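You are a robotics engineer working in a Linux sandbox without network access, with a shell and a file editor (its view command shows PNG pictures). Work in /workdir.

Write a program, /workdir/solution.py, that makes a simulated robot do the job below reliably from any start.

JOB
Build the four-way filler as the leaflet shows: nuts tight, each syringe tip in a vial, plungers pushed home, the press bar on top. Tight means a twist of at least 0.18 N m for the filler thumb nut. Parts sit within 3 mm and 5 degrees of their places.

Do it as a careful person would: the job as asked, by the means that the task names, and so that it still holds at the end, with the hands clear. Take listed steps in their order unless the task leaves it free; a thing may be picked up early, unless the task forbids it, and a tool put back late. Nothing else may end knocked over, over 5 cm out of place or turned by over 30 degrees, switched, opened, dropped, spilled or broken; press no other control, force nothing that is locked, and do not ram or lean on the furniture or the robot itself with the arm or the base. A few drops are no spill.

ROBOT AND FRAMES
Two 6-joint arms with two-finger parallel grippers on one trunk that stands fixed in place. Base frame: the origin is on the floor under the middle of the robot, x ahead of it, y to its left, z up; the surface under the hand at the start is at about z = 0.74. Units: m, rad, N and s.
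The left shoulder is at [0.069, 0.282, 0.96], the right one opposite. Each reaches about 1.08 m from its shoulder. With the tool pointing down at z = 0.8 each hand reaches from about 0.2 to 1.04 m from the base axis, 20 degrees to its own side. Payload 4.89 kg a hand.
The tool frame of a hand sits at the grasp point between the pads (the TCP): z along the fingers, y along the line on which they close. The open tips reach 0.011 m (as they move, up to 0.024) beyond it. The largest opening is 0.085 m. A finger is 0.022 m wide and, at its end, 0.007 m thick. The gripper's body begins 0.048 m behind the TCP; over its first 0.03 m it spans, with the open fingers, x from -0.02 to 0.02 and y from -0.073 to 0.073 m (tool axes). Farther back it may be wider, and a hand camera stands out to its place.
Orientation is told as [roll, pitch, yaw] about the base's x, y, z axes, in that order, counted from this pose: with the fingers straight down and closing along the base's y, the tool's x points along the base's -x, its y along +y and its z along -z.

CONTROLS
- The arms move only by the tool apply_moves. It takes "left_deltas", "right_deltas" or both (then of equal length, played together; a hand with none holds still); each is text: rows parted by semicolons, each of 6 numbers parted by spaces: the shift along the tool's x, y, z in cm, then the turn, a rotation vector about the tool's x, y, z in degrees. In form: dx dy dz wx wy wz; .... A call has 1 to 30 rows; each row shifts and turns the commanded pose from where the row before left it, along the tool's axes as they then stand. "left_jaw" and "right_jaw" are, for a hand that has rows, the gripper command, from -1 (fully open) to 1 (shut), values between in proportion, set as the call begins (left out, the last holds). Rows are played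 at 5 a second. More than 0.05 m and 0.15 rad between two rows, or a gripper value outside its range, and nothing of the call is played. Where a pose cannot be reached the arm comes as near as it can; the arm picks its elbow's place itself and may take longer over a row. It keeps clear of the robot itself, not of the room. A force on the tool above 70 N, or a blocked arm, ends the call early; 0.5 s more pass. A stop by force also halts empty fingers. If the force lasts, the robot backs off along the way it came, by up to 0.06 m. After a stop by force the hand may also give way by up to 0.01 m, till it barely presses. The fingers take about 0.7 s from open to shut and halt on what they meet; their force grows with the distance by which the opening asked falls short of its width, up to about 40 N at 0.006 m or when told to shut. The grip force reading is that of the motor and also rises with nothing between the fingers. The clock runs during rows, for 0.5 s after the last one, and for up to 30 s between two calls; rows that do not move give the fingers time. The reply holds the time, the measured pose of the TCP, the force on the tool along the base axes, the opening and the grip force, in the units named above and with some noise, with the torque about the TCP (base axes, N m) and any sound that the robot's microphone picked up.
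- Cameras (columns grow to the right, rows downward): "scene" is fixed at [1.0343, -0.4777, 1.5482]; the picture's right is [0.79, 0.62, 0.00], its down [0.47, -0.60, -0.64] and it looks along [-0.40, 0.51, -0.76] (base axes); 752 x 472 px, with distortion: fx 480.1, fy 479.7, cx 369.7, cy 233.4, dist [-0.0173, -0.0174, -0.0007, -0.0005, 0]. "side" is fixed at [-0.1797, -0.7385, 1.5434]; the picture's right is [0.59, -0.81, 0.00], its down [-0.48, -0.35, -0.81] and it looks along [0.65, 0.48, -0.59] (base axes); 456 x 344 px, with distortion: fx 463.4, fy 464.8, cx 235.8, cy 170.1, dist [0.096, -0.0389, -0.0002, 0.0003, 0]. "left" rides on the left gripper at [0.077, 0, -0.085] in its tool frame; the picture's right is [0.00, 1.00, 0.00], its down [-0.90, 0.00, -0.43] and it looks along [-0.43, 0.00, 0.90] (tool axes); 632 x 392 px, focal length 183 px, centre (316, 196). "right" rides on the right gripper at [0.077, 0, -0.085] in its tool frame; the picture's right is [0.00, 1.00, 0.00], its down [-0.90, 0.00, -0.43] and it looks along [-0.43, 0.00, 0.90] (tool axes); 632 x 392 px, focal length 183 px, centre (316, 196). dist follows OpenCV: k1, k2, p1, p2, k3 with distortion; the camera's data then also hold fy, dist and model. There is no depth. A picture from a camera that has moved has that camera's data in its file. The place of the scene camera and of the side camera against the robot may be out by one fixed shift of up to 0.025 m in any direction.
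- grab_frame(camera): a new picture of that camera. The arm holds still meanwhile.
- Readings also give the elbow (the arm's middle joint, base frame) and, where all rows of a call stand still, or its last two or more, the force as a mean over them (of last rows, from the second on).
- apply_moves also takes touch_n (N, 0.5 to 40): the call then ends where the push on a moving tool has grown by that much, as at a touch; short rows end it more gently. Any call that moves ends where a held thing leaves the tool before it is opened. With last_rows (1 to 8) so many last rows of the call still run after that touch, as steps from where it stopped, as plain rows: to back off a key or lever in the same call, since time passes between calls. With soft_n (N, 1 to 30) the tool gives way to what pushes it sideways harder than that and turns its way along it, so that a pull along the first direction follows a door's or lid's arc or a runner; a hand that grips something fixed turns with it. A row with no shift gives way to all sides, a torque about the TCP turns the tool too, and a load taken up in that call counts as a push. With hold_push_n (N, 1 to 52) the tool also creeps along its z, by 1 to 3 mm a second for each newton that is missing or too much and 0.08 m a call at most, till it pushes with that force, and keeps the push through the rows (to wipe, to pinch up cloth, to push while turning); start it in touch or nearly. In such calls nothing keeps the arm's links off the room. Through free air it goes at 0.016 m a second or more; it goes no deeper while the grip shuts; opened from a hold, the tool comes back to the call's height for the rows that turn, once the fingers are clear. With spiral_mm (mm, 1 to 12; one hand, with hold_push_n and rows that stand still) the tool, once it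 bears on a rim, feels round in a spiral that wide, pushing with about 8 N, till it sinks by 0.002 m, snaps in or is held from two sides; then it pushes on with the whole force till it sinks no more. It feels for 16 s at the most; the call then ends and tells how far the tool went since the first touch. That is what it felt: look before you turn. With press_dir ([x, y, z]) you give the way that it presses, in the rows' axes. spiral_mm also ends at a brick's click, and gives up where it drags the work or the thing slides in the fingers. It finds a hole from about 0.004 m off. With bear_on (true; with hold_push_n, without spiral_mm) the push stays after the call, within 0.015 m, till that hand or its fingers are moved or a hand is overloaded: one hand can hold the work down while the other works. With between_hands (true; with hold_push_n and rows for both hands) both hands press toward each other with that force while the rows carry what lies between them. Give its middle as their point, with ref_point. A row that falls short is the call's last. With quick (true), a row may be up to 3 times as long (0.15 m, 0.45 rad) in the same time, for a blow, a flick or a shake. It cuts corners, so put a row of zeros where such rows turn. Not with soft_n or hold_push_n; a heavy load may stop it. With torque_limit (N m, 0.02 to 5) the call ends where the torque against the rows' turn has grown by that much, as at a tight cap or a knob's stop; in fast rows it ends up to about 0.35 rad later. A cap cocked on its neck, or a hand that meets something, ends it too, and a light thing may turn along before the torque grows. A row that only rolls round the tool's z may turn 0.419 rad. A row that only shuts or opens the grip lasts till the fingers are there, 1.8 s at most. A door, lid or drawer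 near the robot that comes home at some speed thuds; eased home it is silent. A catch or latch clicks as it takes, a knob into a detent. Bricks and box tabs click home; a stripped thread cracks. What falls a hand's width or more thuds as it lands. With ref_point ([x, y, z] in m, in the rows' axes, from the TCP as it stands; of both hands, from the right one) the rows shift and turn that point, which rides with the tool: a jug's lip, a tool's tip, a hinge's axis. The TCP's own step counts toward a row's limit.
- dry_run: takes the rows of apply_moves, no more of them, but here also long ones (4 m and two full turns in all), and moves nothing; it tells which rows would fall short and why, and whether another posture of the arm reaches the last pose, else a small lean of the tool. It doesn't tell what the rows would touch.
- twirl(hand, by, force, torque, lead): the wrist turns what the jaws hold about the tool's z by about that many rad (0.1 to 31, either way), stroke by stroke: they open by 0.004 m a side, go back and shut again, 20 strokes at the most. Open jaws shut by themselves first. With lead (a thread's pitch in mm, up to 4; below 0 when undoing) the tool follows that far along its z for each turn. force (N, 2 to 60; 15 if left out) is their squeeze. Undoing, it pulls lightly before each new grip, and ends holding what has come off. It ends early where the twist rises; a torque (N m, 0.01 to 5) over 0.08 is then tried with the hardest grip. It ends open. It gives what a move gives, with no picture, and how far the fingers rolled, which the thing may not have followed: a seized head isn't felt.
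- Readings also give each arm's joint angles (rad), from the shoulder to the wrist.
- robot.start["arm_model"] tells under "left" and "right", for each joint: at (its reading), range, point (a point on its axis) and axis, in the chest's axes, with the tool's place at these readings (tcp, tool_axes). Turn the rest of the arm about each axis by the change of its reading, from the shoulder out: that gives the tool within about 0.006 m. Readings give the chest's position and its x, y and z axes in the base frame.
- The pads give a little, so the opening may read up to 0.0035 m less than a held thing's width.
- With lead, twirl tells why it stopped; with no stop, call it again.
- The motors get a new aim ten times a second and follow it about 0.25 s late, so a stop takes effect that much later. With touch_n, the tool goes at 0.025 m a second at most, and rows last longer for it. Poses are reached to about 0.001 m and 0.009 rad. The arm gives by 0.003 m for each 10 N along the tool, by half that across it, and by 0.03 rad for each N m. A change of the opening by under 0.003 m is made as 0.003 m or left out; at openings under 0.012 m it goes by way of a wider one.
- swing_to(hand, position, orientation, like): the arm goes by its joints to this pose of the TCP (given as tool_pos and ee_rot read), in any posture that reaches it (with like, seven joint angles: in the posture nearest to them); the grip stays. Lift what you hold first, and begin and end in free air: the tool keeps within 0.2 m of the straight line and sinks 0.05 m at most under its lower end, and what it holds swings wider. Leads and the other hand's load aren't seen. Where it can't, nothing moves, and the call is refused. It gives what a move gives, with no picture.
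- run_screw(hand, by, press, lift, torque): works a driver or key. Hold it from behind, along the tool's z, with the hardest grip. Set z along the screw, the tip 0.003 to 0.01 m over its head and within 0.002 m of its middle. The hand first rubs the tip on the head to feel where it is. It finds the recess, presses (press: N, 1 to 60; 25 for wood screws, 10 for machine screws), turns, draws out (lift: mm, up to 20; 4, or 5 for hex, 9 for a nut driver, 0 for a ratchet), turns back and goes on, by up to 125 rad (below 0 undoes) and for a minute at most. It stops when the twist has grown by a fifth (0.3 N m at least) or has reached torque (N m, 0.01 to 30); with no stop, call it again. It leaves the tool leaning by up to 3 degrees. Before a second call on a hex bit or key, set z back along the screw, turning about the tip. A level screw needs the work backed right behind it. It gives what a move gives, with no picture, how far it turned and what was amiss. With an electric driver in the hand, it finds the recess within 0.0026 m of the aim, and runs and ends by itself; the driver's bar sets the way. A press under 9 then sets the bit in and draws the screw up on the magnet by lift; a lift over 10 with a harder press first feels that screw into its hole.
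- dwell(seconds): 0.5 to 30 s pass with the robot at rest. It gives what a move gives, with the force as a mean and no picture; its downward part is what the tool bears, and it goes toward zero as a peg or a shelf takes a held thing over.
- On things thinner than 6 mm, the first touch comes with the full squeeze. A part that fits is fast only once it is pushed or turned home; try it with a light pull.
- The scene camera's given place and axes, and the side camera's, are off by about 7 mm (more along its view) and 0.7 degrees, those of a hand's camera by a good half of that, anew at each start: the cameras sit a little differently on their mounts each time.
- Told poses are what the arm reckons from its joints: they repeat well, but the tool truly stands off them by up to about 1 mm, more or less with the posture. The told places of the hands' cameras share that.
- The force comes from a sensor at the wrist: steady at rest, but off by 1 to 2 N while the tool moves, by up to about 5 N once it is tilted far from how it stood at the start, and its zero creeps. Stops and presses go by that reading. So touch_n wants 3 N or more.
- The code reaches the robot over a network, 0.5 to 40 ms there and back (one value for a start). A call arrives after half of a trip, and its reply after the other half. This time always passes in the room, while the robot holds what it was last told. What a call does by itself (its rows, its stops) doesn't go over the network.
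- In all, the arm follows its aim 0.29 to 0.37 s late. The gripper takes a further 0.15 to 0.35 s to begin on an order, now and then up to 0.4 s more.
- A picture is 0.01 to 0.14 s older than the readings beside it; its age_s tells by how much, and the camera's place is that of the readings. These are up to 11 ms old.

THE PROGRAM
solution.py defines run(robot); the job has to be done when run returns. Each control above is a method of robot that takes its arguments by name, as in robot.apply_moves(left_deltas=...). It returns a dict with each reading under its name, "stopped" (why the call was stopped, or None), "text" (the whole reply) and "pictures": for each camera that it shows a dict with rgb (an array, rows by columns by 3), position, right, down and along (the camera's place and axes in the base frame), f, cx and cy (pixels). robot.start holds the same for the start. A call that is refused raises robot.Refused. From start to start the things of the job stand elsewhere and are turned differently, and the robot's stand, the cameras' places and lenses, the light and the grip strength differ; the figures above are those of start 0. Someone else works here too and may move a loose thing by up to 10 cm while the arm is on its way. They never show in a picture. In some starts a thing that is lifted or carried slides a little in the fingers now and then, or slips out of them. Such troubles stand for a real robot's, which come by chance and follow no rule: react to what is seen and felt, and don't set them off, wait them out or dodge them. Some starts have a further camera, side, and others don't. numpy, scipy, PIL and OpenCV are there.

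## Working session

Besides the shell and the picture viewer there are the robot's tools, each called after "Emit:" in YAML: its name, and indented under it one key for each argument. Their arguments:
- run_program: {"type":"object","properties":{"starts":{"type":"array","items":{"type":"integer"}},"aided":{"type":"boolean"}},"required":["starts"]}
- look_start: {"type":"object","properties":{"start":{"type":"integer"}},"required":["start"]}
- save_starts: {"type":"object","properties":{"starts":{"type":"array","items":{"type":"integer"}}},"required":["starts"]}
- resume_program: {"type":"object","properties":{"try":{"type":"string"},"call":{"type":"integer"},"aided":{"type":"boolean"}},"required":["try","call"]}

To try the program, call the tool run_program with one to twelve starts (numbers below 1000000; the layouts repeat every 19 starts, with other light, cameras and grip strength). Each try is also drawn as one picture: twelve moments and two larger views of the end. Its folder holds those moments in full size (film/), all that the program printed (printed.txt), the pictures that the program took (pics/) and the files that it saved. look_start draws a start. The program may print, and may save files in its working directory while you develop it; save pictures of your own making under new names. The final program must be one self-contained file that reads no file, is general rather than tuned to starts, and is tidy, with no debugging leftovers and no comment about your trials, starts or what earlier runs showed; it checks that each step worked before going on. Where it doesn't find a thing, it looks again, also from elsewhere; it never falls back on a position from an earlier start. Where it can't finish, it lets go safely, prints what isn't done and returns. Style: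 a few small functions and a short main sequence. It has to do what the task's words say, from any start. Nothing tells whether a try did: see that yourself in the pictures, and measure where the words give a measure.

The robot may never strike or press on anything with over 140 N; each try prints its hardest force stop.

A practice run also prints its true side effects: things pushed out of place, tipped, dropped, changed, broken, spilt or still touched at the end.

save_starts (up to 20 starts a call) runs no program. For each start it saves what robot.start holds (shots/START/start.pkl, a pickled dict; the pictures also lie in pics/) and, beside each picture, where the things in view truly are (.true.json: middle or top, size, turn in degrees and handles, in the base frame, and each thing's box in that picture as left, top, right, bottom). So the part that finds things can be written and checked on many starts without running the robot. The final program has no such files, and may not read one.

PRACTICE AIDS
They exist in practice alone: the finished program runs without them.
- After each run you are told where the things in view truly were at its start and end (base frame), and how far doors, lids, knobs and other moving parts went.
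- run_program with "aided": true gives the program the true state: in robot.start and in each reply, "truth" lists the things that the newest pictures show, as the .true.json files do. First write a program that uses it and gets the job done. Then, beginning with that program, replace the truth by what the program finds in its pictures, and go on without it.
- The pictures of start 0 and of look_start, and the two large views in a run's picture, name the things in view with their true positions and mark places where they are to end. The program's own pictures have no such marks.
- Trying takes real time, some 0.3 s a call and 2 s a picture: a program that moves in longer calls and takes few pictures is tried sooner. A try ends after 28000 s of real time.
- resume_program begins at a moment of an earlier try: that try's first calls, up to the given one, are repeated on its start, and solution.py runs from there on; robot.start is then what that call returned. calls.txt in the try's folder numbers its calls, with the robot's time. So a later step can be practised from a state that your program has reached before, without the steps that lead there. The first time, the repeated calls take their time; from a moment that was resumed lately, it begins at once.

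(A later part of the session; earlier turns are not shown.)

```bash
cd /workdir && ls && wc -l src/*.py && cat build.sh
```

```text
build.sh
pics
runs
shots
solution.py
src
start0
tmp
  184 src/a_motion.py
  127 src/b_shapes.py
  338 src/c_vision.py
  221 src/d_plan.py
  403 src/e_job.py
 1273 total
#!/bin/bash
# build.sh [debug]
cd /workdir
python3 - "$@" <<'P'
import glob,sys
s='\n\n'.join(open(f).read() for f in sorted(glob.glob('src/*.py')))
if len(sys.argv)>1: s+=open('tmp/debug.py').read()
compile(s,'solution.py','exec'); open('solution.py','w').write(s); print(len(s.split('\n')),'lines')
P
```

```bash
cd /workdir && cat src/a_motion.py src/b_shapes.py
```

```text
"""Builds the four-way filler.

The hand cameras find the parts, a planner picks a hand and a grasp for each,
and every part is felt into its seat and checked before the next one is fetched.
Lengths are in metres, angles in degrees, poses are 4 x 4 matrices in the base frame.
"""
from contextlib import suppress
from dataclasses import dataclass, field
from functools import lru_cache
from itertools import product

import cv2
import numpy as np
from numpy.linalg import inv, norm
from scipy import ndimage
from scipy.sparse.csgraph import shortest_path
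from scipy.spatial.transform import Rotation

TABLE = 0.74
DOWN = np.diag([-1.0, 1.0, -1.0, 1.0])


class Setback(Exception):
    """A step did not work out."""


# ------------------------------------------------------------------ poses

def frame(position=(0, 0, 0), yaw=0, pitch=0, roll=0):
    pose = np.eye(4)
    pose[:3, :3] = Rotation.from_euler("xyz", [roll, pitch, yaw], degrees=True).as_matrix()
    pose[:3, 3] = position
    return pose


def twist(step):
    """The pose made of a shift and a rotation vector (rad)."""
    pose = np.eye(4)
    pose[:3, :3] = cv2.Rodrigues(np.array(step[3:], float))[0]
    pose[:3, 3] = step[:3]
    return pose


def untwist(pose):
    return np.r_[pose[:3, 3], Rotation.from_matrix(pose[:3, :3]).as_rotvec()]


def shifted(pose, x=0.0, y=0.0, z=0.0):
    pose = pose.copy()
    pose[..., :3, 3] += (x, y, z)
    return pose


def carry(pose, points):
    return points @ np.swapaxes(pose[..., :3, :3], -1, -2) + pose[..., None, :3, 3]


def unit(vectors):
    return vectors / np.maximum(norm(vectors, axis=-1, keepdims=True), 1e-12)


def heading(pose):
    return np.degrees(np.arctan2(pose[1, 0], pose[0, 0]))


def lean(pose):
    return np.degrees(np.arccos(np.clip(pose[2, 2], -1, 1)))


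def apart(a, b):
    return norm(a[:2, 3] - b[:2, 3])


# ------------------------------------------------------------------ arms

def posture(side, tools):
    """For tool poses: the arm's spare reach, the wrist's roll (rad) and points in its links."""
    along = tools[..., :3, 2]
    shoulder = np.array([0.06, 0.42 * side, 0.96])
    wrist = tools[..., :3, 3] - 0.242 * along
    x, y = np.moveaxis((wrist - shoulder)[..., :2], -1, 0)
    swing = np.arctan2(y, x) + side * np.arcsin(0.134 / np.maximum(np.hypot(x, y), 0.135))
    across = np.stack([-np.sin(swing), np.cos(swing), 0 * swing], -1)
    out = unit(np.cross(along, across))
    knuckle = wrist - 0.1 * out
    forearm = knuckle + side * 0.134 * across
    span = norm(forearm - shoulder, axis=-1, keepdims=True)
    ray = (forearm - shoulder) / span
    rise = np.sqrt(np.maximum(0.409 ** 2 - span ** 2 / 4, 0))
    elbow = (forearm + shoulder) / 2 + rise * np.cross(ray, across)
    camera_side = tools[..., :3, 0]
    roll = np.arctan2((camera_side * np.cross(along, out)).sum(-1), -(camera_side * out).sum(-1))
    links = [wrist, knuckle, (knuckle + forearm) / 2]
    links += [forearm + share * (elbow - forearm) for share in (0, 0.15, 0.3, 0.5)]
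    return np.minimum(0.808 - span[..., 0], span[..., 0] - 0.2), roll, np.stack(links, -2)


def overreach(side, tools):
    """How far tool poses lie beyond the arm's reach or the wrist's stop."""
    spare, roll, _ = posture(side, tools)
    return np.maximum(np.maximum(-spare, 0.1 * (abs(roll) - 2.95)), 0)


def between(side, start, goal, step):
    """Tool poses on the straight way to the goal; the wrist stays off its stop."""
    roll = posture(side, start)[1] - posture(side, goal)[1]
    rest = untwist(goal @ twist([0, 0, 0, 0, 0, -roll]) @ inv(start))[3:]
    way = goal[:3, 3] - start[:3, 3]
    count = int(np.ceil(max(norm(way) / step, (abs(roll) + norm(rest)) / (4 * step), 1) - 1e-6))
    shares = np.arange(1, count + 1)[:, None] / count
    poses = np.tile(np.eye(4), (count, 1, 1))
    poses[:, :3, :3] = (Rotation.from_rotvec(shares * rest).as_matrix() @ start[:3, :3]
                        @ Rotation.from_rotvec(shares * [0, 0, roll]).as_matrix())
    poses[:, :3, 3] = start[:3, 3] + shares * way
    return poses


class Hand:
    """One arm with its gripper and camera."""

    def __init__(self, robot, name):
        self.robot, self.name = robot, name
        self.side = 1 if name == "left" else -1
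        self.home = frame((0.4, 0.55 * self.side, 1.08)) @ DOWN
        self.eye = np.eye(4)                # correction of the camera's told place
        self.table_colour = np.float32([100, 120, 145])
        self.opening = 0.085
        self.load = self.hold = None        # the thing in the fingers and its pose in the tool frame
        self.origin = None                  # where that thing was taken from
        self.snapped = False
        self.read(robot.start)

    def read(self, reply):
        roll, pitch, yaw = np.degrees(reply[self.name + "_ee_rot"])
        self.aim = self.pose = frame(reply[self.name + "_tool_pos"], yaw, pitch, roll) @ DOWN
        self.gap = reply[self.name + "_finger_gap"]
        self.stopped = reply["stopped"] or ""
        self.snapped |= "heard: snap" in reply["text"]

    def call(self, control, **arguments):
        try:
            self.read(control(**arguments))
        except self.robot.Refused as refusal:
            raise Setback(f"the {self.name} arm refused a move: {refusal}") from refusal

    def play(self, poses, **feel):
        """Runs through tool poses; with a way to feel, only up to a touch."""
        for first in range(0, len(poses), 30):
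            chain = [self.aim, *poses[first:first + 30]]
            steps = [untwist(inv(a) @ b) for a, b in zip(chain, chain[1:])]
            rows = ";".join(" ".join(f"{v:.4f}" for v in np.r_[100 * s[:3], np.degrees(s[3:])]) for s in steps)
            jaw = float(np.clip(1 - self.opening / 0.0425, -1, 1))
            self.call(self.robot.apply_moves, **{self.name + "_deltas": rows, self.name + "_jaw": jaw}, **feel)
            if self.load and ("left the tool" in self.stopped or self.gap < 0.004):
                part, self.load = self.load, None
                part.pose = self.pose @ self.hold
                raise Setback(f"the {part.kind.name} slipped out of the fingers")
            if self.stopped and not feel:
                raise Setback(f"the {self.name} arm was stopped: {self.stopped}")
            if self.stopped:
                return
            miss = untwist(inv(chain[-1]) @ self.pose)
            if norm(miss[:3]) < 0.003 and norm(miss[3:]) < 0.03:
                self.aim = chain[-1] @ twist(0.25 * miss)

    def path(self, *stops, step=0.035):
        chain = [self.aim, *stops]
        return np.concatenate([between(self.side, a, b, step) for a, b in zip(chain, chain[1:])])

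    def move(self, *stops, step=0.035, **feel):
        self.play(self.path(*stops, step=step), **feel)

    def lower(self, goal, force, slow=0.006):
        """Goes down to the goal, slowly at the end; returns how far over it a touch has stopped it."""
        near = shifted(goal, z=np.clip(self.aim[2, 3] - goal[2, 3], 0, slow))
        self.play([*self.path(near, step=0.004), *between(self.side, near, goal, 0.001)], touch_n=force)
        return self.pose[2, 3] - goal[2, 3]

    def set_jaws(self, opening):
        self.opening = opening
        self.play([self.aim] * 2)

    def look(self):
        return View(self.robot.grab_frame(camera=self.name)["pictures"][self.name], self)
# ------------------------------------------------------------------ shapes

def prism(outline, low, high):
    """The corners of an upright convex solid, from millimetres."""
    return np.array([(x, y, z) for z in (low, high) for x, y in outline]) / 1000


def box(length, width, low, high, x=0):
    return prism([(x + i * length / 2, j * width / 2) for i, j in ((1, 1), (-1, 1), (-1, -1), (1, -1))], low, high)


def disc(diameter, low, high, x=0):
    angles = np.arange(16) * np.pi / 8
    return prism(np.c_[x + diameter / 2 * np.cos(angles), diameter / 2 * np.sin(angles)], low, high)


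def skin(solid, spacing):
    """Points spread over the surface of a prism."""
    low, high = np.split(solid, 2)
    around = np.r_[0, np.cumsum(norm(np.roll(low, -1, 0) - low, axis=1))]
    stations = np.linspace(0, around[-1], int(around[-1] / spacing) + 4)
    if len(low) < 8:
        stations = np.union1d(stations, around)
    ring = np.stack([np.interp(stations, around, np.r_[axis, axis[0]]) for axis in low.T], 1)
    rise = high[0] - low[0]
    wall = [ring + share * rise for share in np.linspace(0, 1, int(np.ceil(norm(rise) / spacing)) + 1)]
    face = (ring[::2] + low.mean(0)) / 2
    return np.vstack([*wall, face, face + rise])


def fingertip(gap):
    """How far the fingertips reach beyond the TCP."""
    return np.sqrt(0.0575 ** 2 - (gap / 2 - 0.0057) ** 2) - 0.0334


def gripper(gap):
    """The gripper's solids in the tool frame: those of both fingers, the palm and the camera."""
    y, z = 500 * gap, 1000 * fingertip(gap)
    finger = [([(y, z), (y + 7.5, z), (y + 7.5, z - 38), (y, z - 38)], 11),
              ([(y + 7, z - 5), (y + 13, z - 6), (y + 14, z - 32), (y + 7, z - 32)], 9),
              ([(y + 7, z - 28), (y + 16, z - 28), (y + 32, z - 48), (y + 32, z - 58), (y + 7, z - 58)], 14),
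              ([(y + 1, z - 39), (y + 15, z - 39), (21, -80), (7, -80)], 20),
              ([(y + 18, z - 48), (y + 32, z - 48), (y / 4 + 62, -66), (y / 4 + 62, -93), (30, -90)], 14)]
    solids = [prism(outline, -half, half)[:, [2, 0, 1]] * (1, sign, 1) for outline, half in finger for sign in (1, -1)]
    return solids + [disc(80, -200, -60), box(50, 48, -118, -72, x=77)]


def resting(kind, pitch, roll):
    """The pose of a thing that lies so tilted with its middle over the origin."""
    pose = frame(pitch=pitch, roll=roll)
    corners = carry(pose, kind.points)
    return shifted(pose, *-carry(pose, kind.solids[0]).mean(0)[:2], -corners[:, 2].min())


def pinch(width, z, x=0, yaw=0, roll=0):
    """A place to hold a thing, from millimetres: the pads close along the y axis of this frame."""
    return frame((x / 1000, 0, z / 1000), yaw, roll=roll), width / 1000


@dataclass(eq=False)
class Kind:
    """A kind of thing. Its frame has the origin under the middle of its foot and x along the filler."""
    name: str
    colour: str
    solids: list                                # its shape, as far as it has that colour
    extras: list = field(default_factory=list)  # the rest of its shape
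    holes: list = field(default_factory=list)
    mark: tuple = None                          # colour and points of what tells its top
    turns: int = 2                              # headings in which it is the same
    shelf: float = 0.0                          # height over the table at which it stands when supplied
    falls: tuple = ()                           # (pitch, roll) of the other ways in which it can lie
    rests: tuple = ()                           # (pitch, roll) in which it may be set down for a new grip
    pinches: tuple = ()
    bite: float = 0.008                         # how far the fingertips should go beyond a pinch
    slide: float = 0.005                        # how far it may slide in the fingers, to be left free under it
    places: tuple = (0,)                        # its seats along the base (mm)
    level: float = 0.0                          # height of its foot in the seat
    entry: float = 0.0                          # depth of the seat
    play: float = 0.001                         # how far beside the seat it still finds in

    @property
    def points(self):
        return np.vstack(self.solids + self.extras)


@dataclass(eq=False)
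class Thing:
    kind: Kind
    pose: np.ndarray
    seat: np.ndarray = None                     # its pose on the base, once it is in its seat
    done: bool = False

    @property
    def middle(self):
        return carry(self.pose, self.kind.solids[0]).mean(0)


ROW = (-60, -20, 20, 60)
ENDS = (-105, 105)
LEAFLET = Kind("leaflet", "white", [prism([(0, 2), (152, 266), (154, 266), (2, 2)], -214, 214)[:, [0, 2, 1]]])
BASE = Kind("base", "walnut", [box(260, 96, 0, 22)],
            holes=[disc(19.2, 22, 22, x) for x in ROW] + [box(13, 51, 22, 22, x) for x in ENDS],
            pinches=(pinch(18.5, 19.5, 120.7, 90), pinch(18.5, 19.5, 120.7, -90)), bite=0.003)
VIAL = Kind("vial", "glass", [disc(18, 0, 54), disc(14, 54, 66)], mark=("glass", disc(10, 56, 64)), turns=24,
            falls=((90, 0),), rests=((0, 0), (90, 0)), pinches=(pinch(18, 38),), bite=0.016, slide=0.018,
            places=ROW, level=0.006, entry=0.016, play=0.0008)
UPRIGHT = Kind("upright", "red", [box(12, 50, 0, 135)], [disc(6, 135, 157)], mark=("white", disc(1, 142, 152)),
               shelf=0.006, falls=((90, 0), (0, 90)), rests=((0, 0), (90, 0)),
               pinches=(pinch(12, 120, yaw=90), pinch(50, 120)), bite=0.016, slide=0.022,
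               places=ENDS, level=0.006, entry=0.016, play=0.0006)
PLATE = Kind("plate", "white", [box(244, 44, 0, 8)], holes=[disc(18.5, 0, 8, x) for x in ROW],
             shelf=0.016, rests=((0, 0),), pinches=(pinch(44, 4), pinch(44, 4, 20)),
             level=0.141, entry=0.022, play=0.0008)
NUT = Kind("nut", "brass", [disc(26, 8, 16), disc(12.5, 0, 8)], turns=24,
           falls=((90, 0), (180, 0)), rests=((0, 0), (90, 0), (180, 0)), pinches=(pinch(26, 12),),
           places=ENDS, level=0.155, entry=0.008, play=0.0013)
BARREL = Kind("barrel", "white", [disc(17.4, 10, 84), box(21, 29, 84, 86), disc(4, 0, 10)],
              shelf=0.006, falls=((90, 0), (0, 90)), rests=((90, 0), (0, 90)),
              pinches=(pinch(29, 85), pinch(21, 85, yaw=90)), places=ROW, level=0.065, entry=0.074, play=0.0008)
PLUNGER = Kind("plunger", "purple", [disc(10, 0, 87), disc(18, 87, 89.5)], turns=24,
               shelf=0.006, falls=((90, 0),), rests=((90, 0),), pinches=(pinch(18, 88),), bite=0.016,
               places=ROW, level=0.0755, entry=0.0755, play=0.0012)
BAR = Kind("bar", "green", [box(156, 30, 0, 18)], mark=("white", box(30, 1, 18, 18)),
           shelf=0.008, falls=((0, 90), (0, 180)), rests=((0, 0), (0, 90), (0, 180), (90, 0)),
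           pinches=(pinch(30, 9), pinch(30, 9, 35), pinch(18, 9, 35, roll=90), pinch(18, 9, 35, roll=-90)),
           level=0.16, entry=0.005, play=0.0007)
PARTS = (VIAL, UPRIGHT, PLATE, NUT, BARREL, PLUNGER, BAR)
```

```bash
cd /workdir && cat src/c_vision.py
```

```text
# ------------------------------------------------------------------ seeing

def ramp(value, zero, one):
    return np.clip((value - zero) / (one - zero), 0, 1)


def fill(mask, points, value):
    hull = cv2.convexHull(np.clip(points, -5000, 5000).astype(np.float32))
    cv2.fillConvexPoly(mask, np.round(hull * 8).astype(np.int32), value, shift=3)


CONTRASTS = {"walnut": (1, 0, -1), "red": (1, -1.5, 0.5), "white": (0.3, 0, 0.4), "glass": (1.5, 1, 0.5)}
HUES = {"green": [(-1, 2, -1)], "purple": [(1.5, -3.2, 1.5)], "brass": [(0, 2, -2), (-2, 4, -2)]}


class View:
    """A picture of a hand's camera, with its colours taken relative to those of the table."""

    def __init__(self, picture, hand):
        self.hand, self.mounted = hand, np.eye(4)
        self.mounted[:3] = np.array([picture[key] for key in ("right", "down", "along", "position")]).T
        self.lens = np.array([[picture["f"], 0, picture["cx"]], [0, picture["f"], picture["cy"]], [0, 0, 1]])
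        self.clear = np.pad(np.ones(np.subtract(picture["rgb"].shape[:2], 6), np.uint8), 3)
        for solid in gripper(hand.gap)[:-1]:
            fill(self.clear, self.project(carry(hand.pose, solid))[0], 0)
        rgb = picture["rgb"].astype(np.float32) + 4
        red, green, blue = cv2.split(rgb)
        table = (blue > 1.2 * red) & (green > 1.05 * red) & (blue > 60)
        if table.sum() > 3000:
            hand.table_colour = np.median(rgb[table], axis=0)
        self.tone = cv2.GaussianBlur(rgb / hand.table_colour, (0, 0), 0.6)
        self.cover([])

    @property
    def camera(self):
        return self.mounted @ self.hand.eye

    def project(self, points):
        local = carry(inv(self.camera), points)
        local[:, 2] = np.maximum(local[:, 2], 0.01)
        return (local @ self.lens.T)[:, :2] / local[:, 2:], local

    def mask(self, things):
        """Where things are in the picture."""
        mask = np.zeros_like(self.clear)
        for thing in things:
            for solid in thing.kind.solids + thing.kind.extras:
                pixels, local = self.project(carry(thing.pose, solid))
                if local[:, 2].max() > 0.02:
                    fill(mask, pixels, 1)
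        return cv2.dilate(mask, np.ones((7, 7)))

    def cover(self, things):
        """Leaves these things, which are accounted for, out of further searches."""
        self.known, self.maps = self.mask(things), {}

    def hide(self, things):
        """Keeps the outlines of things in front out of further fits."""
        self.clear &= 1 - self.mask(things)

    def contrast(self, colour):
        """A picture that is brighter on things of this colour than around them."""
        if colour in HUES:
            return 0.8 * np.tanh(np.log(self.tone) @ np.float32(HUES[colour]).T).mean(-1)
        return self.tone @ np.float32(CONTRASTS[colour])

    def likeness(self, colour):
        """How much each pixel looks like the colour, and whether it can tell."""
        if colour not in self.maps:
            red, light, blue = cv2.split(np.log(self.tone))
            warm, lime = red - light, light - blue
            knows = np.float32(self.clear > self.known)
            if colour == "glass":
                rim = self.contrast("glass")
                rim -= cv2.morphologyEx(rim, cv2.MORPH_OPEN, np.ones((9, 9)))
                like = ramp(cv2.GaussianBlur(rim, (0, 0), 1.2), 0.1, 0.6)
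                other = (abs(warm - 0.05) > 0.17) | (abs(lime - 0.05) > 0.2) | (light < -0.6)
                knows *= cv2.dilate(np.uint8(other), np.ones((5, 5))) == 0
            else:
                white = ramp(light, 0.15, 0.45) * ramp(np.hypot(warm - 0.15, lime - 0.18), 0.3, 0.2)
                wood = ramp(np.minimum(warm, lime), 0.2, 0.33) * ramp(warm, 0.8, 0.65)
                like = {"white": white, "wood": wood, "walnut": wood * ramp(light, 0.3, 0),
                        "red": ramp(warm, 0.65, 0.85), "green": ramp(warm, -0.05, -0.2) * ramp(lime, 0.15, 0.3),
                        "purple": ramp(warm - lime, 0.1, 0.22) * ramp(lime, 0.1, 0),
                        "brass": np.maximum(ramp(lime - warm, 0.25, 0.45) * ramp(warm, 0.05, 0.15), 0.6 * white),
                        "table": ramp(np.hypot(warm, lime), 0.2, 0.1)}[colour]
            self.maps[colour] = np.dstack([like * knows, knows]).astype(np.float32)
        return self.maps[colour]


CELL = 0.002
CORNER = np.array([0.3, -0.8])
GRID = (800, 500)


def cells(points):
    return (points[..., :2] - CORNER) / CELL


def sweep(views, colour, heights):
    """A map of the table: the share of the views that show the colour at these heights."""
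    shares, pictures = [], [view.likeness(colour) for view in views]
    for z in heights:
        plane = np.array([[CELL, 0, CORNER[0]], [0, CELL, CORNER[1]], [0, 0, z], [0, 0, 1]])
        total = np.zeros((*GRID, 2), np.float32)
        for view, picture in zip(views, pictures):
            warp = view.lens @ (inv(view.camera) @ plane)[:3]
            total += cv2.warpPerspective(picture, warp, GRID[::-1], flags=cv2.INTER_LINEAR | cv2.WARP_INVERSE_MAP)
        shares.append(total[..., 0] / (total[..., 1] + 0.5))
    return np.mean(shares, axis=0)


def footprints(chart, size, count):
    """The places and headings at which a patch of this size stands out most in a map."""
    reach = int(np.hypot(*size) / 2 / CELL) + 8
    y, x = np.mgrid[-reach:reach + 1, -reach:reach + 1] * CELL
    yaws = np.arange(0, 180, 180 if size[0] == size[1] else 6)
    scores = []
    for yaw in np.radians(yaws):
        outside = np.maximum(abs(x * np.cos(yaw) + y * np.sin(yaw)) - size[0] / 2,
                             abs(y * np.cos(yaw) - x * np.sin(yaw)) - size[1] / 2)
        patch, ring = outside < 0, (outside > 0.004) & (outside < 0.013)
        scores.append(cv2.filter2D(chart, -1, np.float32(patch / patch.sum() - ring / ring.sum())))
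    best, turn = np.max(scores, axis=0), np.argmax(scores, axis=0)
    rows, columns = np.nonzero((best == cv2.dilate(best, np.ones((9, 9)))) & (best > 0.04))
    peaks = sorted(zip(best[rows, columns], columns, rows), reverse=True)[:count]
    return [(score, CORNER + CELL * np.array([i, j]), yaws[turn[j, i]]) for score, i, j in peaks]


def rim(view, pose, solid):
    """Points along the outline of a convex solid in a view, their outward normals, and the outline's sides."""
    pixels = view.project(carry(pose, solid))[0].astype(np.float32)
    order = cv2.convexHull(pixels, returnPoints=False)[:, 0]
    sides = pixels[np.roll(order, -1)] - pixels[order]
    around = np.r_[0, np.cumsum(norm(sides, axis=1))]
    count = int(np.clip(around[-1] / 2.5, 8, 120))
    place = np.interp((np.arange(count) + 0.5) / count * around[-1], around, np.arange(len(around)))
    side, share = np.minimum(place.astype(int), len(order) - 1), place[:, None] % 1
    outward = unit(sides[:, ::-1] * (1, -1))
    points = solid[order[side]] * (1 - share) + solid[np.roll(order, -1)[side]] * share
    return points, outward[side], (outward, (pixels[order] * outward).sum(1))


def outline(view, kind, pose):
    """Points of a thing on its outline in a view: in its frame, their outward normals, pixels and camera frame."""
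    rims = [rim(view, pose, solid) for solid in kind.solids]
    points, normals = [], []
    for some, outward, own in rims:
        pixels = view.project(carry(pose, some))[0]
        keep = np.ones(len(some), bool)
        for _, _, sides in rims:
            keep &= ((pixels @ sides[0].T - sides[1]).max(1) > 0.5) | (sides is own)
        points.append(some[keep])
        normals.append(outward[keep])
    for hole in kind.holes * int((inv(pose) @ view.camera)[2, 3] > 0.03):
        low, high = np.split(hole, 2)
        some, outward, _ = rim(view, pose, high)
        far_end, mouth = view.project(carry(pose, np.array([low.mean(0), high.mean(0)])))[0]
        sheer = outward @ (far_end - mouth) > -1e-6
        points.append(some[sheer])
        normals.append(-outward[sheer])
    points, normals = np.vstack(points), np.vstack(normals)
    pixels, local = view.project(carry(pose, points))
    column, row = np.round(np.clip(pixels, 0, np.array(view.clear.shape[::-1]) - 1)).astype(int).T
    keep = (view.clear[row, column] > 0) & (local[:, 2] > 0.03)
    return points[keep], normals[keep], pixels[keep], local[keep]


def edges(image, pixels, normals, reach):
    """How far along each normal the picture falls most steeply, and how steeply."""
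    steps = np.arange(-reach - 1, reach + 1.1, 0.5)
    samples = np.float32(pixels[:, None] + normals[:, None] * steps[:, None])
    profile = cv2.remap(image, samples[..., 0], samples[..., 1], cv2.INTER_CUBIC, borderMode=cv2.BORDER_REPLICATE)
    fall, steps = profile[:, :-2] - profile[:, 2:], steps[1:-1]
    peak = np.argmax((fall * np.exp(-0.5 * (steps / reach) ** 2))[:, 1:-1], axis=1) + 1
    before, at, after = (fall[np.arange(len(peak)), peak + i] for i in (-1, 0, 1))
    return steps[peak] + np.clip(0.25 * (before - after) / np.minimum(before - 2 * at + after, -1e-6), -1, 1), at


def fit(views, kind, start, spread, axes=None, reach=5, floor=0.0, hands=()):
    """Moves the thing's outline onto the edges in the views, and with it the cameras of the given hands.

    spread tells how far the start may be off along and about the axes (m, rad).
    Returns the pose and the share of the outline that lies on edges.
    """
    images = [view.contrast(kind.colour) for view in views]
    prior = np.r_[spread, 0.4, [0.004, 0.004, 0.004, 0.008, 0.008, 0.008] * len(hands)] ** -2.0
    first = axes = frame(Thing(kind, start).middle) if axes is None else axes
    inner, pose, swell, support = inv(axes) @ start, start, 0.0, 0.0
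    for width in np.maximum(reach * 0.75 ** np.arange(10), 2):
        slopes, misses, strengths = [], [], []
        for view, image in zip(views, images):
            points, normals, pixels, local = outline(view, kind, pose)
            above = carry(pose, points)[:, 2] >= floor
            if above.sum() < 4:
                continue
            points, normals, pixels, local = points[above], normals[above], pixels[above], local[above]
            miss, strength = edges(image, pixels, normals, width)
            push = np.c_[normals, -(normals * local[:, :2]).sum(1) / local[:, 2]] * view.lens[0, 0] / local[:, 2:]
            own = push @ (inv(view.camera) @ axes)[:3, :3]
            eyes = [-np.c_[push, np.cross(local, push)] * (view.hand is hand) for hand in hands]
            slopes.append(np.hstack([own, np.cross(carry(inner, points), own), np.ones((len(own), 1)), *eyes]))
            misses.append(miss - swell)
            strengths.append(strength)
        if not slopes:
            return start, 0.0
        slopes, misses, strengths = np.vstack(slopes), np.concatenate(misses), np.concatenate(strengths)
        trust = ramp(strengths, 0.03, 0.12)
        state = np.r_[untwist(inv(first) @ axes), swell, np.ravel([untwist(hand.eye) for hand in hands])]
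        step = np.zeros(len(state))
        for _ in range(4):
            weighted = slopes.T * trust / (0.3 + ((misses - slopes @ step) / (0.35 * width)) ** 2)
            step = np.linalg.solve(weighted @ slopes + np.diag(prior), weighted @ misses - prior * state)
        axes, swell = axes @ twist(step[:6]), swell + step[6]
        pose = axes @ inner
        for hand, change in zip(hands, step[7:].reshape(-1, 6)):
            hand.eye = hand.eye @ twist(change)
        support = np.mean(trust * (abs(misses - slopes @ step) < 1))
    return pose, support


LEVEL = (0.01, 0.01, 1e-5, 1e-5, 1e-5, 0.1)
FLAT = (0.01, 0.01, 0.01, 1e-5, 1e-5, 0.1)
ANYHOW = (0.01, 0.01, 0.01, 0.2, 0.2, 0.2)
IN_HAND = (0.001, 0.0002, 0.001, 0.002, 0.03, 0.002)


def best_views(views, pose, count=7):
    """The views that show a place from nearest."""
    def distance(view):
        pixels, local = view.project(pose[None, :3, 3])
        column, row = np.clip(pixels[0], 0, np.array(view.clear.shape[::-1]) - 1).astype(int)
        return norm(local) + 1 - view.clear[row, column]
    return sorted(views, key=distance)[:count]


def find_table(views):
    """Maps of the table's top and of the part of it that is bare."""
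    bare = sweep(views, "table", [TABLE])
    top = np.zeros(GRID, np.uint8)
    fill(top, np.argwhere(cv2.erode(np.uint8(bare > 0.5), np.ones((5, 5))))[:, ::-1], 1)
    return top, bare


def find_leaflet(views, top, bare):
    _, middle, yaw = footprints(top * (1 - bare), (0.22, 0.43), 1)[0]
    start = frame((*middle, TABLE), (yaw + 90) % 180 - 90) @ frame((-0.11, 0, 0))
    return Thing(LEAFLET, fit(views, LEAFLET, start, (0.03, 0.02, 1e-5, 1e-5, 1e-5, 0.1), reach=14)[0])


def find_racks(views):
    """A height map of the wooden racks."""
    heights = np.full(GRID, TABLE, np.float32)
    for z in TABLE + np.arange(0.004, 0.033, 0.007):
        heights[cv2.morphologyEx(sweep(views, "wood", [z]), cv2.MORPH_OPEN, np.ones((3, 3))) > 0.7] = z + 0.002
    return heights


def showing(views, colour, pixels):
    """How much the views show a colour at these pixels of each."""
    total = np.zeros(2)
    for view, some in zip(views, map(np.float32, pixels)):
        if len(some):
            total += cv2.remap(view.likeness(colour), some[:, :1], some[:, 1:], cv2.INTER_LINEAR).mean((0, 1))
    return total[0] / (total[1] + 0.15 * len(views))


def plainness(views, kind, pose):
    """How plainly a thing's colour fills its outline and the mark of its top shows."""
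    rims = [outline(view, kind, pose)[1:3] for view in views]
    inside, outside = (showing(views, kind.colour, [pixels + out * normals for normals, pixels in rims]) for out in (-2, 4))
    if kind.mark is None:
        return inside - outside
    colour, points = kind.mark
    return inside - outside + 0.3 * showing(views, colour, [view.project(carry(pose, points))[0] for view in views])


def standing(kind, pose):
    """Whether a thing stands so that only its place and heading are unknown."""
    return kind in (BASE, VIAL, UPRIGHT, BARREL, PLUNGER) and lean(pose) < 1


def squared(pose):
    """The pose turned about the thing's foot till its most upright axis is plumb."""
    axis = pose[:3, abs(pose[2, :3]).argmax()]
    turn = np.cross(axis * np.sign(axis[2]), (0, 0, 1))
    return frame(pose[:3, 3]) @ twist([0, 0, 0, *unit(turn) * np.arcsin(norm(turn))]) @ shifted(pose, *-pose[:3, 3])


def hover(kind, pose):
    """How high a thing's lowest point is over the table."""
    return carry(pose, kind.points)[:, 2].min() - TABLE


def refine(views, kind, start, level=False):
    """Fits a thing that stands in its rack or on the table, or lies anyhow; returns a score and its pose."""
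    views = best_views(views, start)
    if level or standing(kind, start):
        pose, support = fit(views, kind, start, LEVEL, floor=(TABLE + 5 * kind.shelf) * standing(kind, start))
    else:
        free = fit(views, kind, start, ANYHOW)
        flat = fit(views, kind, squared(free[0]), FLAT)
        doubt = 0.04 if kind is not NUT else 0.15 if hover(kind, flat[0]) < 0.003 else -0.03
        pose, support = flat if flat[1] > free[1] - doubt else free
    odd = ramp(hover(kind, pose), -0.003, -0.015) + 0.2 * ramp(hover(kind, pose) - kind.shelf, 0.002, 0.02)
    return support + plainness(views, kind, pose) - odd, pose


def in_seat(views, kind, pose):
    """Whether close views show a part in this pose on the filler."""
    if kind is BARREL:                  # its flange hardly shows on the plate, but it fills the hole
        return showing(views, "white", [view.project(carry(pose, disc(10, 84, 84)))[0] for view in views]) > 0.25
    found, support = fit(views, kind, pose, FLAT, floor=pose[2, 3] + kind.entry * standing(kind, pose))
    return support + plainness(views, kind, found) > 0.7 and norm(untwist(inv(pose) @ found)[:3]) < 0.004


def search(views, kind, count, fallen):
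    """Candidates (score, pose) for things of a kind."""
    found = []
    for (pitch, roll), floor in product(kind.falls, (0, 0.02)) if fallen else [((0, 0), kind.shelf)]:
        rest = resting(kind, pitch, roll)
        size = np.ptp(carry(rest, kind.solids[0]), axis=0)[:2].round(4)
        height = carry(rest, np.vstack(kind.solids))[:, 2].max()
        chart = sweep(views, kind.colour, TABLE + floor + np.linspace(0.4, 1, 4) * height)
        for _, middle, yaw in footprints(chart, size, count + 3):
            turns = (0, 180) if fallen else (0, 45, 90, 135) if kind is BARREL else (0,)
            found += [refine(views, kind, frame((*middle, TABLE + floor), yaw + turn) @ rest) for turn in turns]
    return found


def likeliest(kind, found, count, phantoms):
    """The best of the candidates that are plain enough and overlap neither each other nor a phantom."""
    things, phantoms = [], [thing for thing in phantoms if thing.kind is kind]
    for score, pose in sorted(found, key=lambda one: -one[0]):
        thing = Thing(kind, pose)
        if score > 0.6 and all(norm(thing.middle - other.middle) > 0.017 for other in things + phantoms):
            things.append(thing)
    return things[:count]
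```

```bash
cd /workdir && cat src/d_plan.py
```

```text
# ------------------------------------------------------------------ planning

def widened(heights, margin):
    size = 2 * round(margin / CELL) + 1
    return cv2.dilate(heights, cv2.getStructuringElement(cv2.MORPH_ELLIPSE if size < 20 else cv2.MORPH_RECT, (size, size)))


def depth(heights, points):
    """How far the deepest of each set of points lies under a height map."""
    column, row = np.moveaxis(np.clip(cells(points) + 0.5, 0, np.subtract(GRID[::-1], 1)).astype(int), -1, 0)
    return (heights[row, column] - points[..., 2]).max(-1)


@lru_cache(None)
def hand_skin(millimetres):
    *fingers, palm, camera = gripper(millimetres / 1000)
    return np.vstack([skin(solid, 0.012) for solid in fingers] + [skin(palm, 0.025), skin(camera, 0.02)])


def thing_skin(kind):
    return np.vstack([skin(solid, 0.01) for solid in kind.solids + kind.extras])


class Relief:
    """Height maps of what stands on the table, with margins for the fingers, for travel and for the arm."""

    def __init__(self, things, racks, felt):
        slices = []
        for thing in things:
            for solid in thing.kind.solids + thing.kind.extras:
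                points = carry(thing.pose, skin(solid, np.ptp(solid, axis=0).max() / 16))
                levels = np.linspace(points[:, 2].min(), points[:, 2].max(), 13)
                slices += [(high, cells(points[points[:, 2] >= low])) for low, high in zip(levels, levels[1:])]
        self.hard = np.full(GRID, TABLE, np.float32)
        for z, points in sorted(slices, key=lambda one: one[0]):
            fill(self.hard, points, max(z, TABLE))
        self.hard = np.maximum(self.hard, felt)
        self.all = np.maximum(self.hard, racks)
        self.soft = [(4, self.all), (2, widened(self.all, 0.004)), (1, widened(self.all, 0.01))]
        self.travel = np.maximum(widened(self.all, 0.016), TABLE + 0.035) + 0.012
        self.links = widened(self.hard, 0.05) + 0.065

    def rate(self, side, tools, gap, rise, slack=0.0):
        """The cost of tool poses that are entered from above, and how far each has to stop short."""
        costs, short = np.full(len(tools), np.inf), np.zeros(len(tools))
        tilt, skew = np.degrees(np.arccos(np.clip(-tools[:, 2, 2], -1, 1))), abs(tools[:, 2, 1])
        open_ = np.flatnonzero((tilt < 62) & (skew < 0.45))
        open_ = open_[overreach(side, tools[open_]) + overreach(side, shifted(tools[open_], z=rise)) == 0]
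        open_ = open_[depth(self.hard, carry(tools[open_], gripper(gap)[0])) < slack]
        spare, roll, links = posture(side, shifted(tools[open_], z=rise))
        points = carry(tools[open_], hand_skin(round(1000 * gap)))
        lift = np.maximum(depth(self.hard, points) + (0.002 if slack else 0.001), 0)
        cost = (tilt[open_] / 22) ** 2 + (skew[open_] / 0.2) ** 2 + 60 * lift + ramp(spare, 0.015, 0) + ramp(abs(roll), 2.4, 3)
        for weight, heights in self.soft:
            cost += weight * np.sqrt(ramp(depth(heights, points) - lift, 0, 0.012))
        costs[open_] = np.where((lift <= slack) & (depth(self.links, links) + rise < 0), cost, np.inf)
        short[open_] = lift
        return costs, short

    def clear(self, hand, tools):
        """The tool poses, each raised till the hand and its load are well over everything."""
        lifts = [depth(self.travel, carry(tools, hand_skin(round(1000 * gap)))) for gap in (hand.gap, hand.opening)]
        lifts.append(depth(self.links, posture(hand.side, tools)[2]))
        if hand.load:
            kind = hand.load.kind
            lifts.append(depth(self.travel, carry(tools @ hand.hold, thing_skin(kind))) + kind.slide)
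        tools = tools.copy()
        tools[:, 2, 3] += np.maximum(np.max(lifts, axis=0), 0)
        return tools

    def route(self, hand, goal):
        """Stops on a way over everything, from above the hand's pose to above the goal."""
        def drawn_in(pose, by):
            return shifted(pose, *by * unit(np.array([0.06, 0.3 * hand.side]) - pose[:2, 3]))

        ways = []
        for leave, arrive in product((0, 0.08, 0.16), repeat=2):
            stops = [drawn_in(hand.aim, leave), drawn_in(goal, arrive), goal]
            way = self.clear(hand, hand.path(*stops, step=0.011))
            z = ndimage.maximum_filter1d(way[:, 2, 3], 5)
            way[:, 2, 3] = np.minimum(np.maximum.accumulate(z), np.maximum.accumulate(z[::-1])[::-1])
            ways.append((30 * overreach(hand.side, way).max() + way[:, 2, 3].max() + 0.002 * len(way), way))
        way = min(ways, key=lambda one: one[0])[1]
        above = self.clear(hand, goal[None])[0]
        return [shifted(hand.aim, z=max(way[0, 2, 3] - hand.aim[2, 3], 0))] * 2 + [*way[::3], way[-1], way[-1], above]


def headroom(relief, thing):
    """How far a thing can sink before it meets something."""
    return -depth(relief.hard, carry(thing.pose, thing_skin(thing.kind)))


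@lru_cache(None)
def holds(kind):
    """The ways to hold a kind of thing: tool poses in its frame, the widths there and their costs."""
    found = []
    pads = [(0.016, 0), (0.012, 0), (0.008, 0), (0.005, 0), (0.003, 0), (0.005, 0.006), (0.005, -0.006), (0.003, 0.008), (0.003, -0.008)]
    for (rank, (place, width)), tilt, (bite, aside) in product(enumerate(kind.pinches), range(-180, 180, 15), pads):
        tool = place @ frame(pitch=tilt) @ DOWN @ frame((aside, 0, bite - fingertip(width)))
        if bite <= kind.bite and (kind is BASE or carry(inv(tool), kind.points)[:, 2].min() > -0.055):
            found.append((tool, width, min(rank, 1) * 1.5 + 1.5 * (kind.bite / bite - 1) ** 0.7 + 100 * abs(aside)))
    return [np.array(column) for column in zip(*found)]


@dataclass
class Grip:
    """How a hand takes a thing from one pose and leaves it in another."""
    hand: Hand
    width: float
    tool: np.ndarray        # in the thing's frame
    start: np.ndarray
    goal: np.ndarray
    short: float            # how far over the goal it lets go
    seated: bool


def rate_holds(relief, hand, kind, pose, seated=False):
    """For each hold of a thing in this pose: its cost, the best of its like poses, and how far it stops short."""
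    tools, widths, own = holds(kind)
    poses = np.array([pose @ frame(yaw=360 * turn / kind.turns) for turn in range(kind.turns)])
    costs, shorts = np.zeros((2, len(poses), len(tools)))
    rise, slack = (kind.entry + 0.02, kind.entry / 2) if seated else (0.04, 0)
    for width in set(widths):
        some = widths == width
        placed = (poses[:, None] @ tools[some]).reshape(-1, 4, 4)
        rated = relief.rate(hand.side, placed, width + (0.008 if seated else 0.012), rise, slack)
        costs[:, some], shorts[:, some] = np.reshape(rated, (2, len(poses), -1))
    if seated and kind is NUT:
        costs[:, tools[:, 2, 2] > -0.999] = np.inf
    best = costs.argmin(0)
    return costs.min(0) + own / 2, poses[best], shorts[best, np.arange(len(tools))]


def free_spots(relief, top, kind, *points):
    """Places on the table near these points with room for a thing, and the room around each."""
    room = cv2.distanceTransform(np.uint8((relief.all <= TABLE + 0.001) & (top > 0)), cv2.DIST_L2, 5) * CELL
    places = CORNER + CELL * np.dstack(np.meshgrid(np.arange(GRID[1]), np.arange(GRID[0])))
    reach = np.hypot(places[..., 0] - 0.06, abs(places[..., 1]) - 0.42)
    worth = np.minimum(room, np.ptp(kind.points, axis=0).max() / 2 + 0.04) - np.maximum(reach - 0.75, 0)
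    for point in points:
        best = np.unravel_index((worth - 0.1 * norm(places - point, axis=-1)).argmax(), GRID)
        yield places[best], room[best]
        worth[norm(places - places[best], axis=-1) < 0.12] = -np.inf


def plan(relief, top, hands, part, seat):
    """The grip that takes a part to its seat or, where none does well, first to a better place on the table."""
    kind = part.kind
    poses = [part.pose, seat]
    rated = [[rate_holds(relief, hand, kind, pose, pose is seat) for hand in hands] for pose in poses]

    def links():
        costs = np.array([np.concatenate([one[0] for one in both]) for both in rated])
        return np.array([(row + costs).min(1) for row in costs]), costs

    if links()[0][0, 1] > 22:
        spots = free_spots(relief, top, kind, *[part.pose[:2, 3], seat[:2, 3]] * 2)
        for (spot, room), (pitch, roll) in product(spots, kind.rests):
            rest = resting(kind, pitch, roll)
            if norm(carry(rest, kind.points)[:, :2], axis=1).max() < room - 0.005:
                yaws = (0,) if pitch % 180 == 0 and kind.turns > 2 else range(0, 360, 45)
                poses += [frame((*spot, TABLE), yaw) @ rest for yaw in yaws]
        rated += [[rate_holds(relief, hand, kind, pose) for hand in hands] for pose in poses[2:]]
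    steps, costs = links()
    steps += 10
    total = steps[0] + shortest_path(steps, indices=1)
    total[0] = np.inf
    goal = total.argmin()
    if np.isinf(total[goal]):
        return None
    side, hold = divmod((costs[0] + costs[goal]).argmin(), costs.shape[1] // len(hands))
    tools, widths, _ = holds(kind)
    return Grip(hands[side], widths[hold], tools[hold], rated[0][side][1][hold], rated[goal][side][1][hold],
                rated[goal][side][2][hold], goal == 1)


def shortfall(base):
    """How far the studs of a base in this pose lie beyond where an upright tool can turn their nuts."""
    tools = np.array([frame((base @ (x / 1000, 0, 0.215, 1))[:3]) @ DOWN for x in ENDS])
    return np.maximum(0.008 - np.maximum(posture(1, tools)[0], posture(-1, tools)[0]), 0).sum()


def plan_drag(relief, top, hands, base):
    """The grip on an end wall that draws the base best toward the robot."""
    tools, widths, own = holds(BASE)
    taken = widened(np.where(top, relief.all, 2 * TABLE).astype(np.float32), 0.006)
    outline_ = skin(box(260, 96, 2, 2), 0.005)
    options = []
    for end, angle, way in product((0, 180), np.radians(range(0, 360, 15)), (0.02, 0.035, 0.05, 0.07, 0.09)):
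        start = base @ frame(yaw=end)
        pivot = frame((-0.09, 0, 0))
        moves = [start @ frame((share * way * np.cos(angle), 0, 0)) @ pivot
                 @ frame(yaw=np.degrees(share * way * np.sin(angle) / 0.21)) @ inv(pivot) for share in (0.5, 1)]
        gain = shortfall(base) - shortfall(moves[1])
        if gain > 0 and depth(taken, carry(np.array(moves), outline_)).max() < 0:
            options.append((way - 5 * gain + 0.02 * (shortfall(moves[1]) > 0), start, moves[1]))
    for _, start, goal in sorted(options, key=lambda one: one[0]):
        costs = [own + sum(relief.rate(hand.side, pose @ tools, 0.024, 0.04)[0] for pose in (start, goal)) for hand in hands]
        side, hold = np.unravel_index(np.argmin(costs), np.shape(costs))
        if costs[side][hold] < 20:
            return Grip(hands[side], widths[hold], tools[hold], start, goal, 0, False)
    return None


def viewpoints(relief, hand, point, count):
    """Tool poses from which the hand's camera sees a point closely, from several sides."""
    inward = unit(np.array([0.06, 0.42 * hand.side]) - point[:2])
    ways = list(product(range(0, 360, 30), (0, 15, 30), (0, 0.04, 0.08, 0.12)))
    tools = relief.clear(hand, np.array([
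        frame(point + (*(back * inward), 0.045)) @ twist([0, 0, 0, *np.radians(tilt) * inward[::-1] * (-1, 1), 0])
        @ frame(yaw=yaw) @ DOWN for yaw, tilt, back in ways]))
    cameras = carry(tools, np.array([[0.077, 0, -0.085]]))[:, 0]
    seen = ((point - cameras)[:, None] @ tools[:, :3, :3])[:, 0]
    distance = norm(seen, axis=1)
    central = seen @ (-0.26, 0, 0.97) / distance
    costs = distance + 0.3 * ramp(central, 0.97, 0.75) + 0.001 * np.array(ways)[:, 1] + (overreach(hand.side, tools) > 0)
    chosen = []
    for _ in range(count):
        chosen.append(costs.argmin())
        costs += 0.2 * ramp(norm(cameras - cameras[chosen[-1]], axis=1), 0.16, 0)
    return sorted((tools[i] for i in chosen if overreach(hand.side, tools[i]) == 0), key=lambda tool: posture(hand.side, tool)[1])
```

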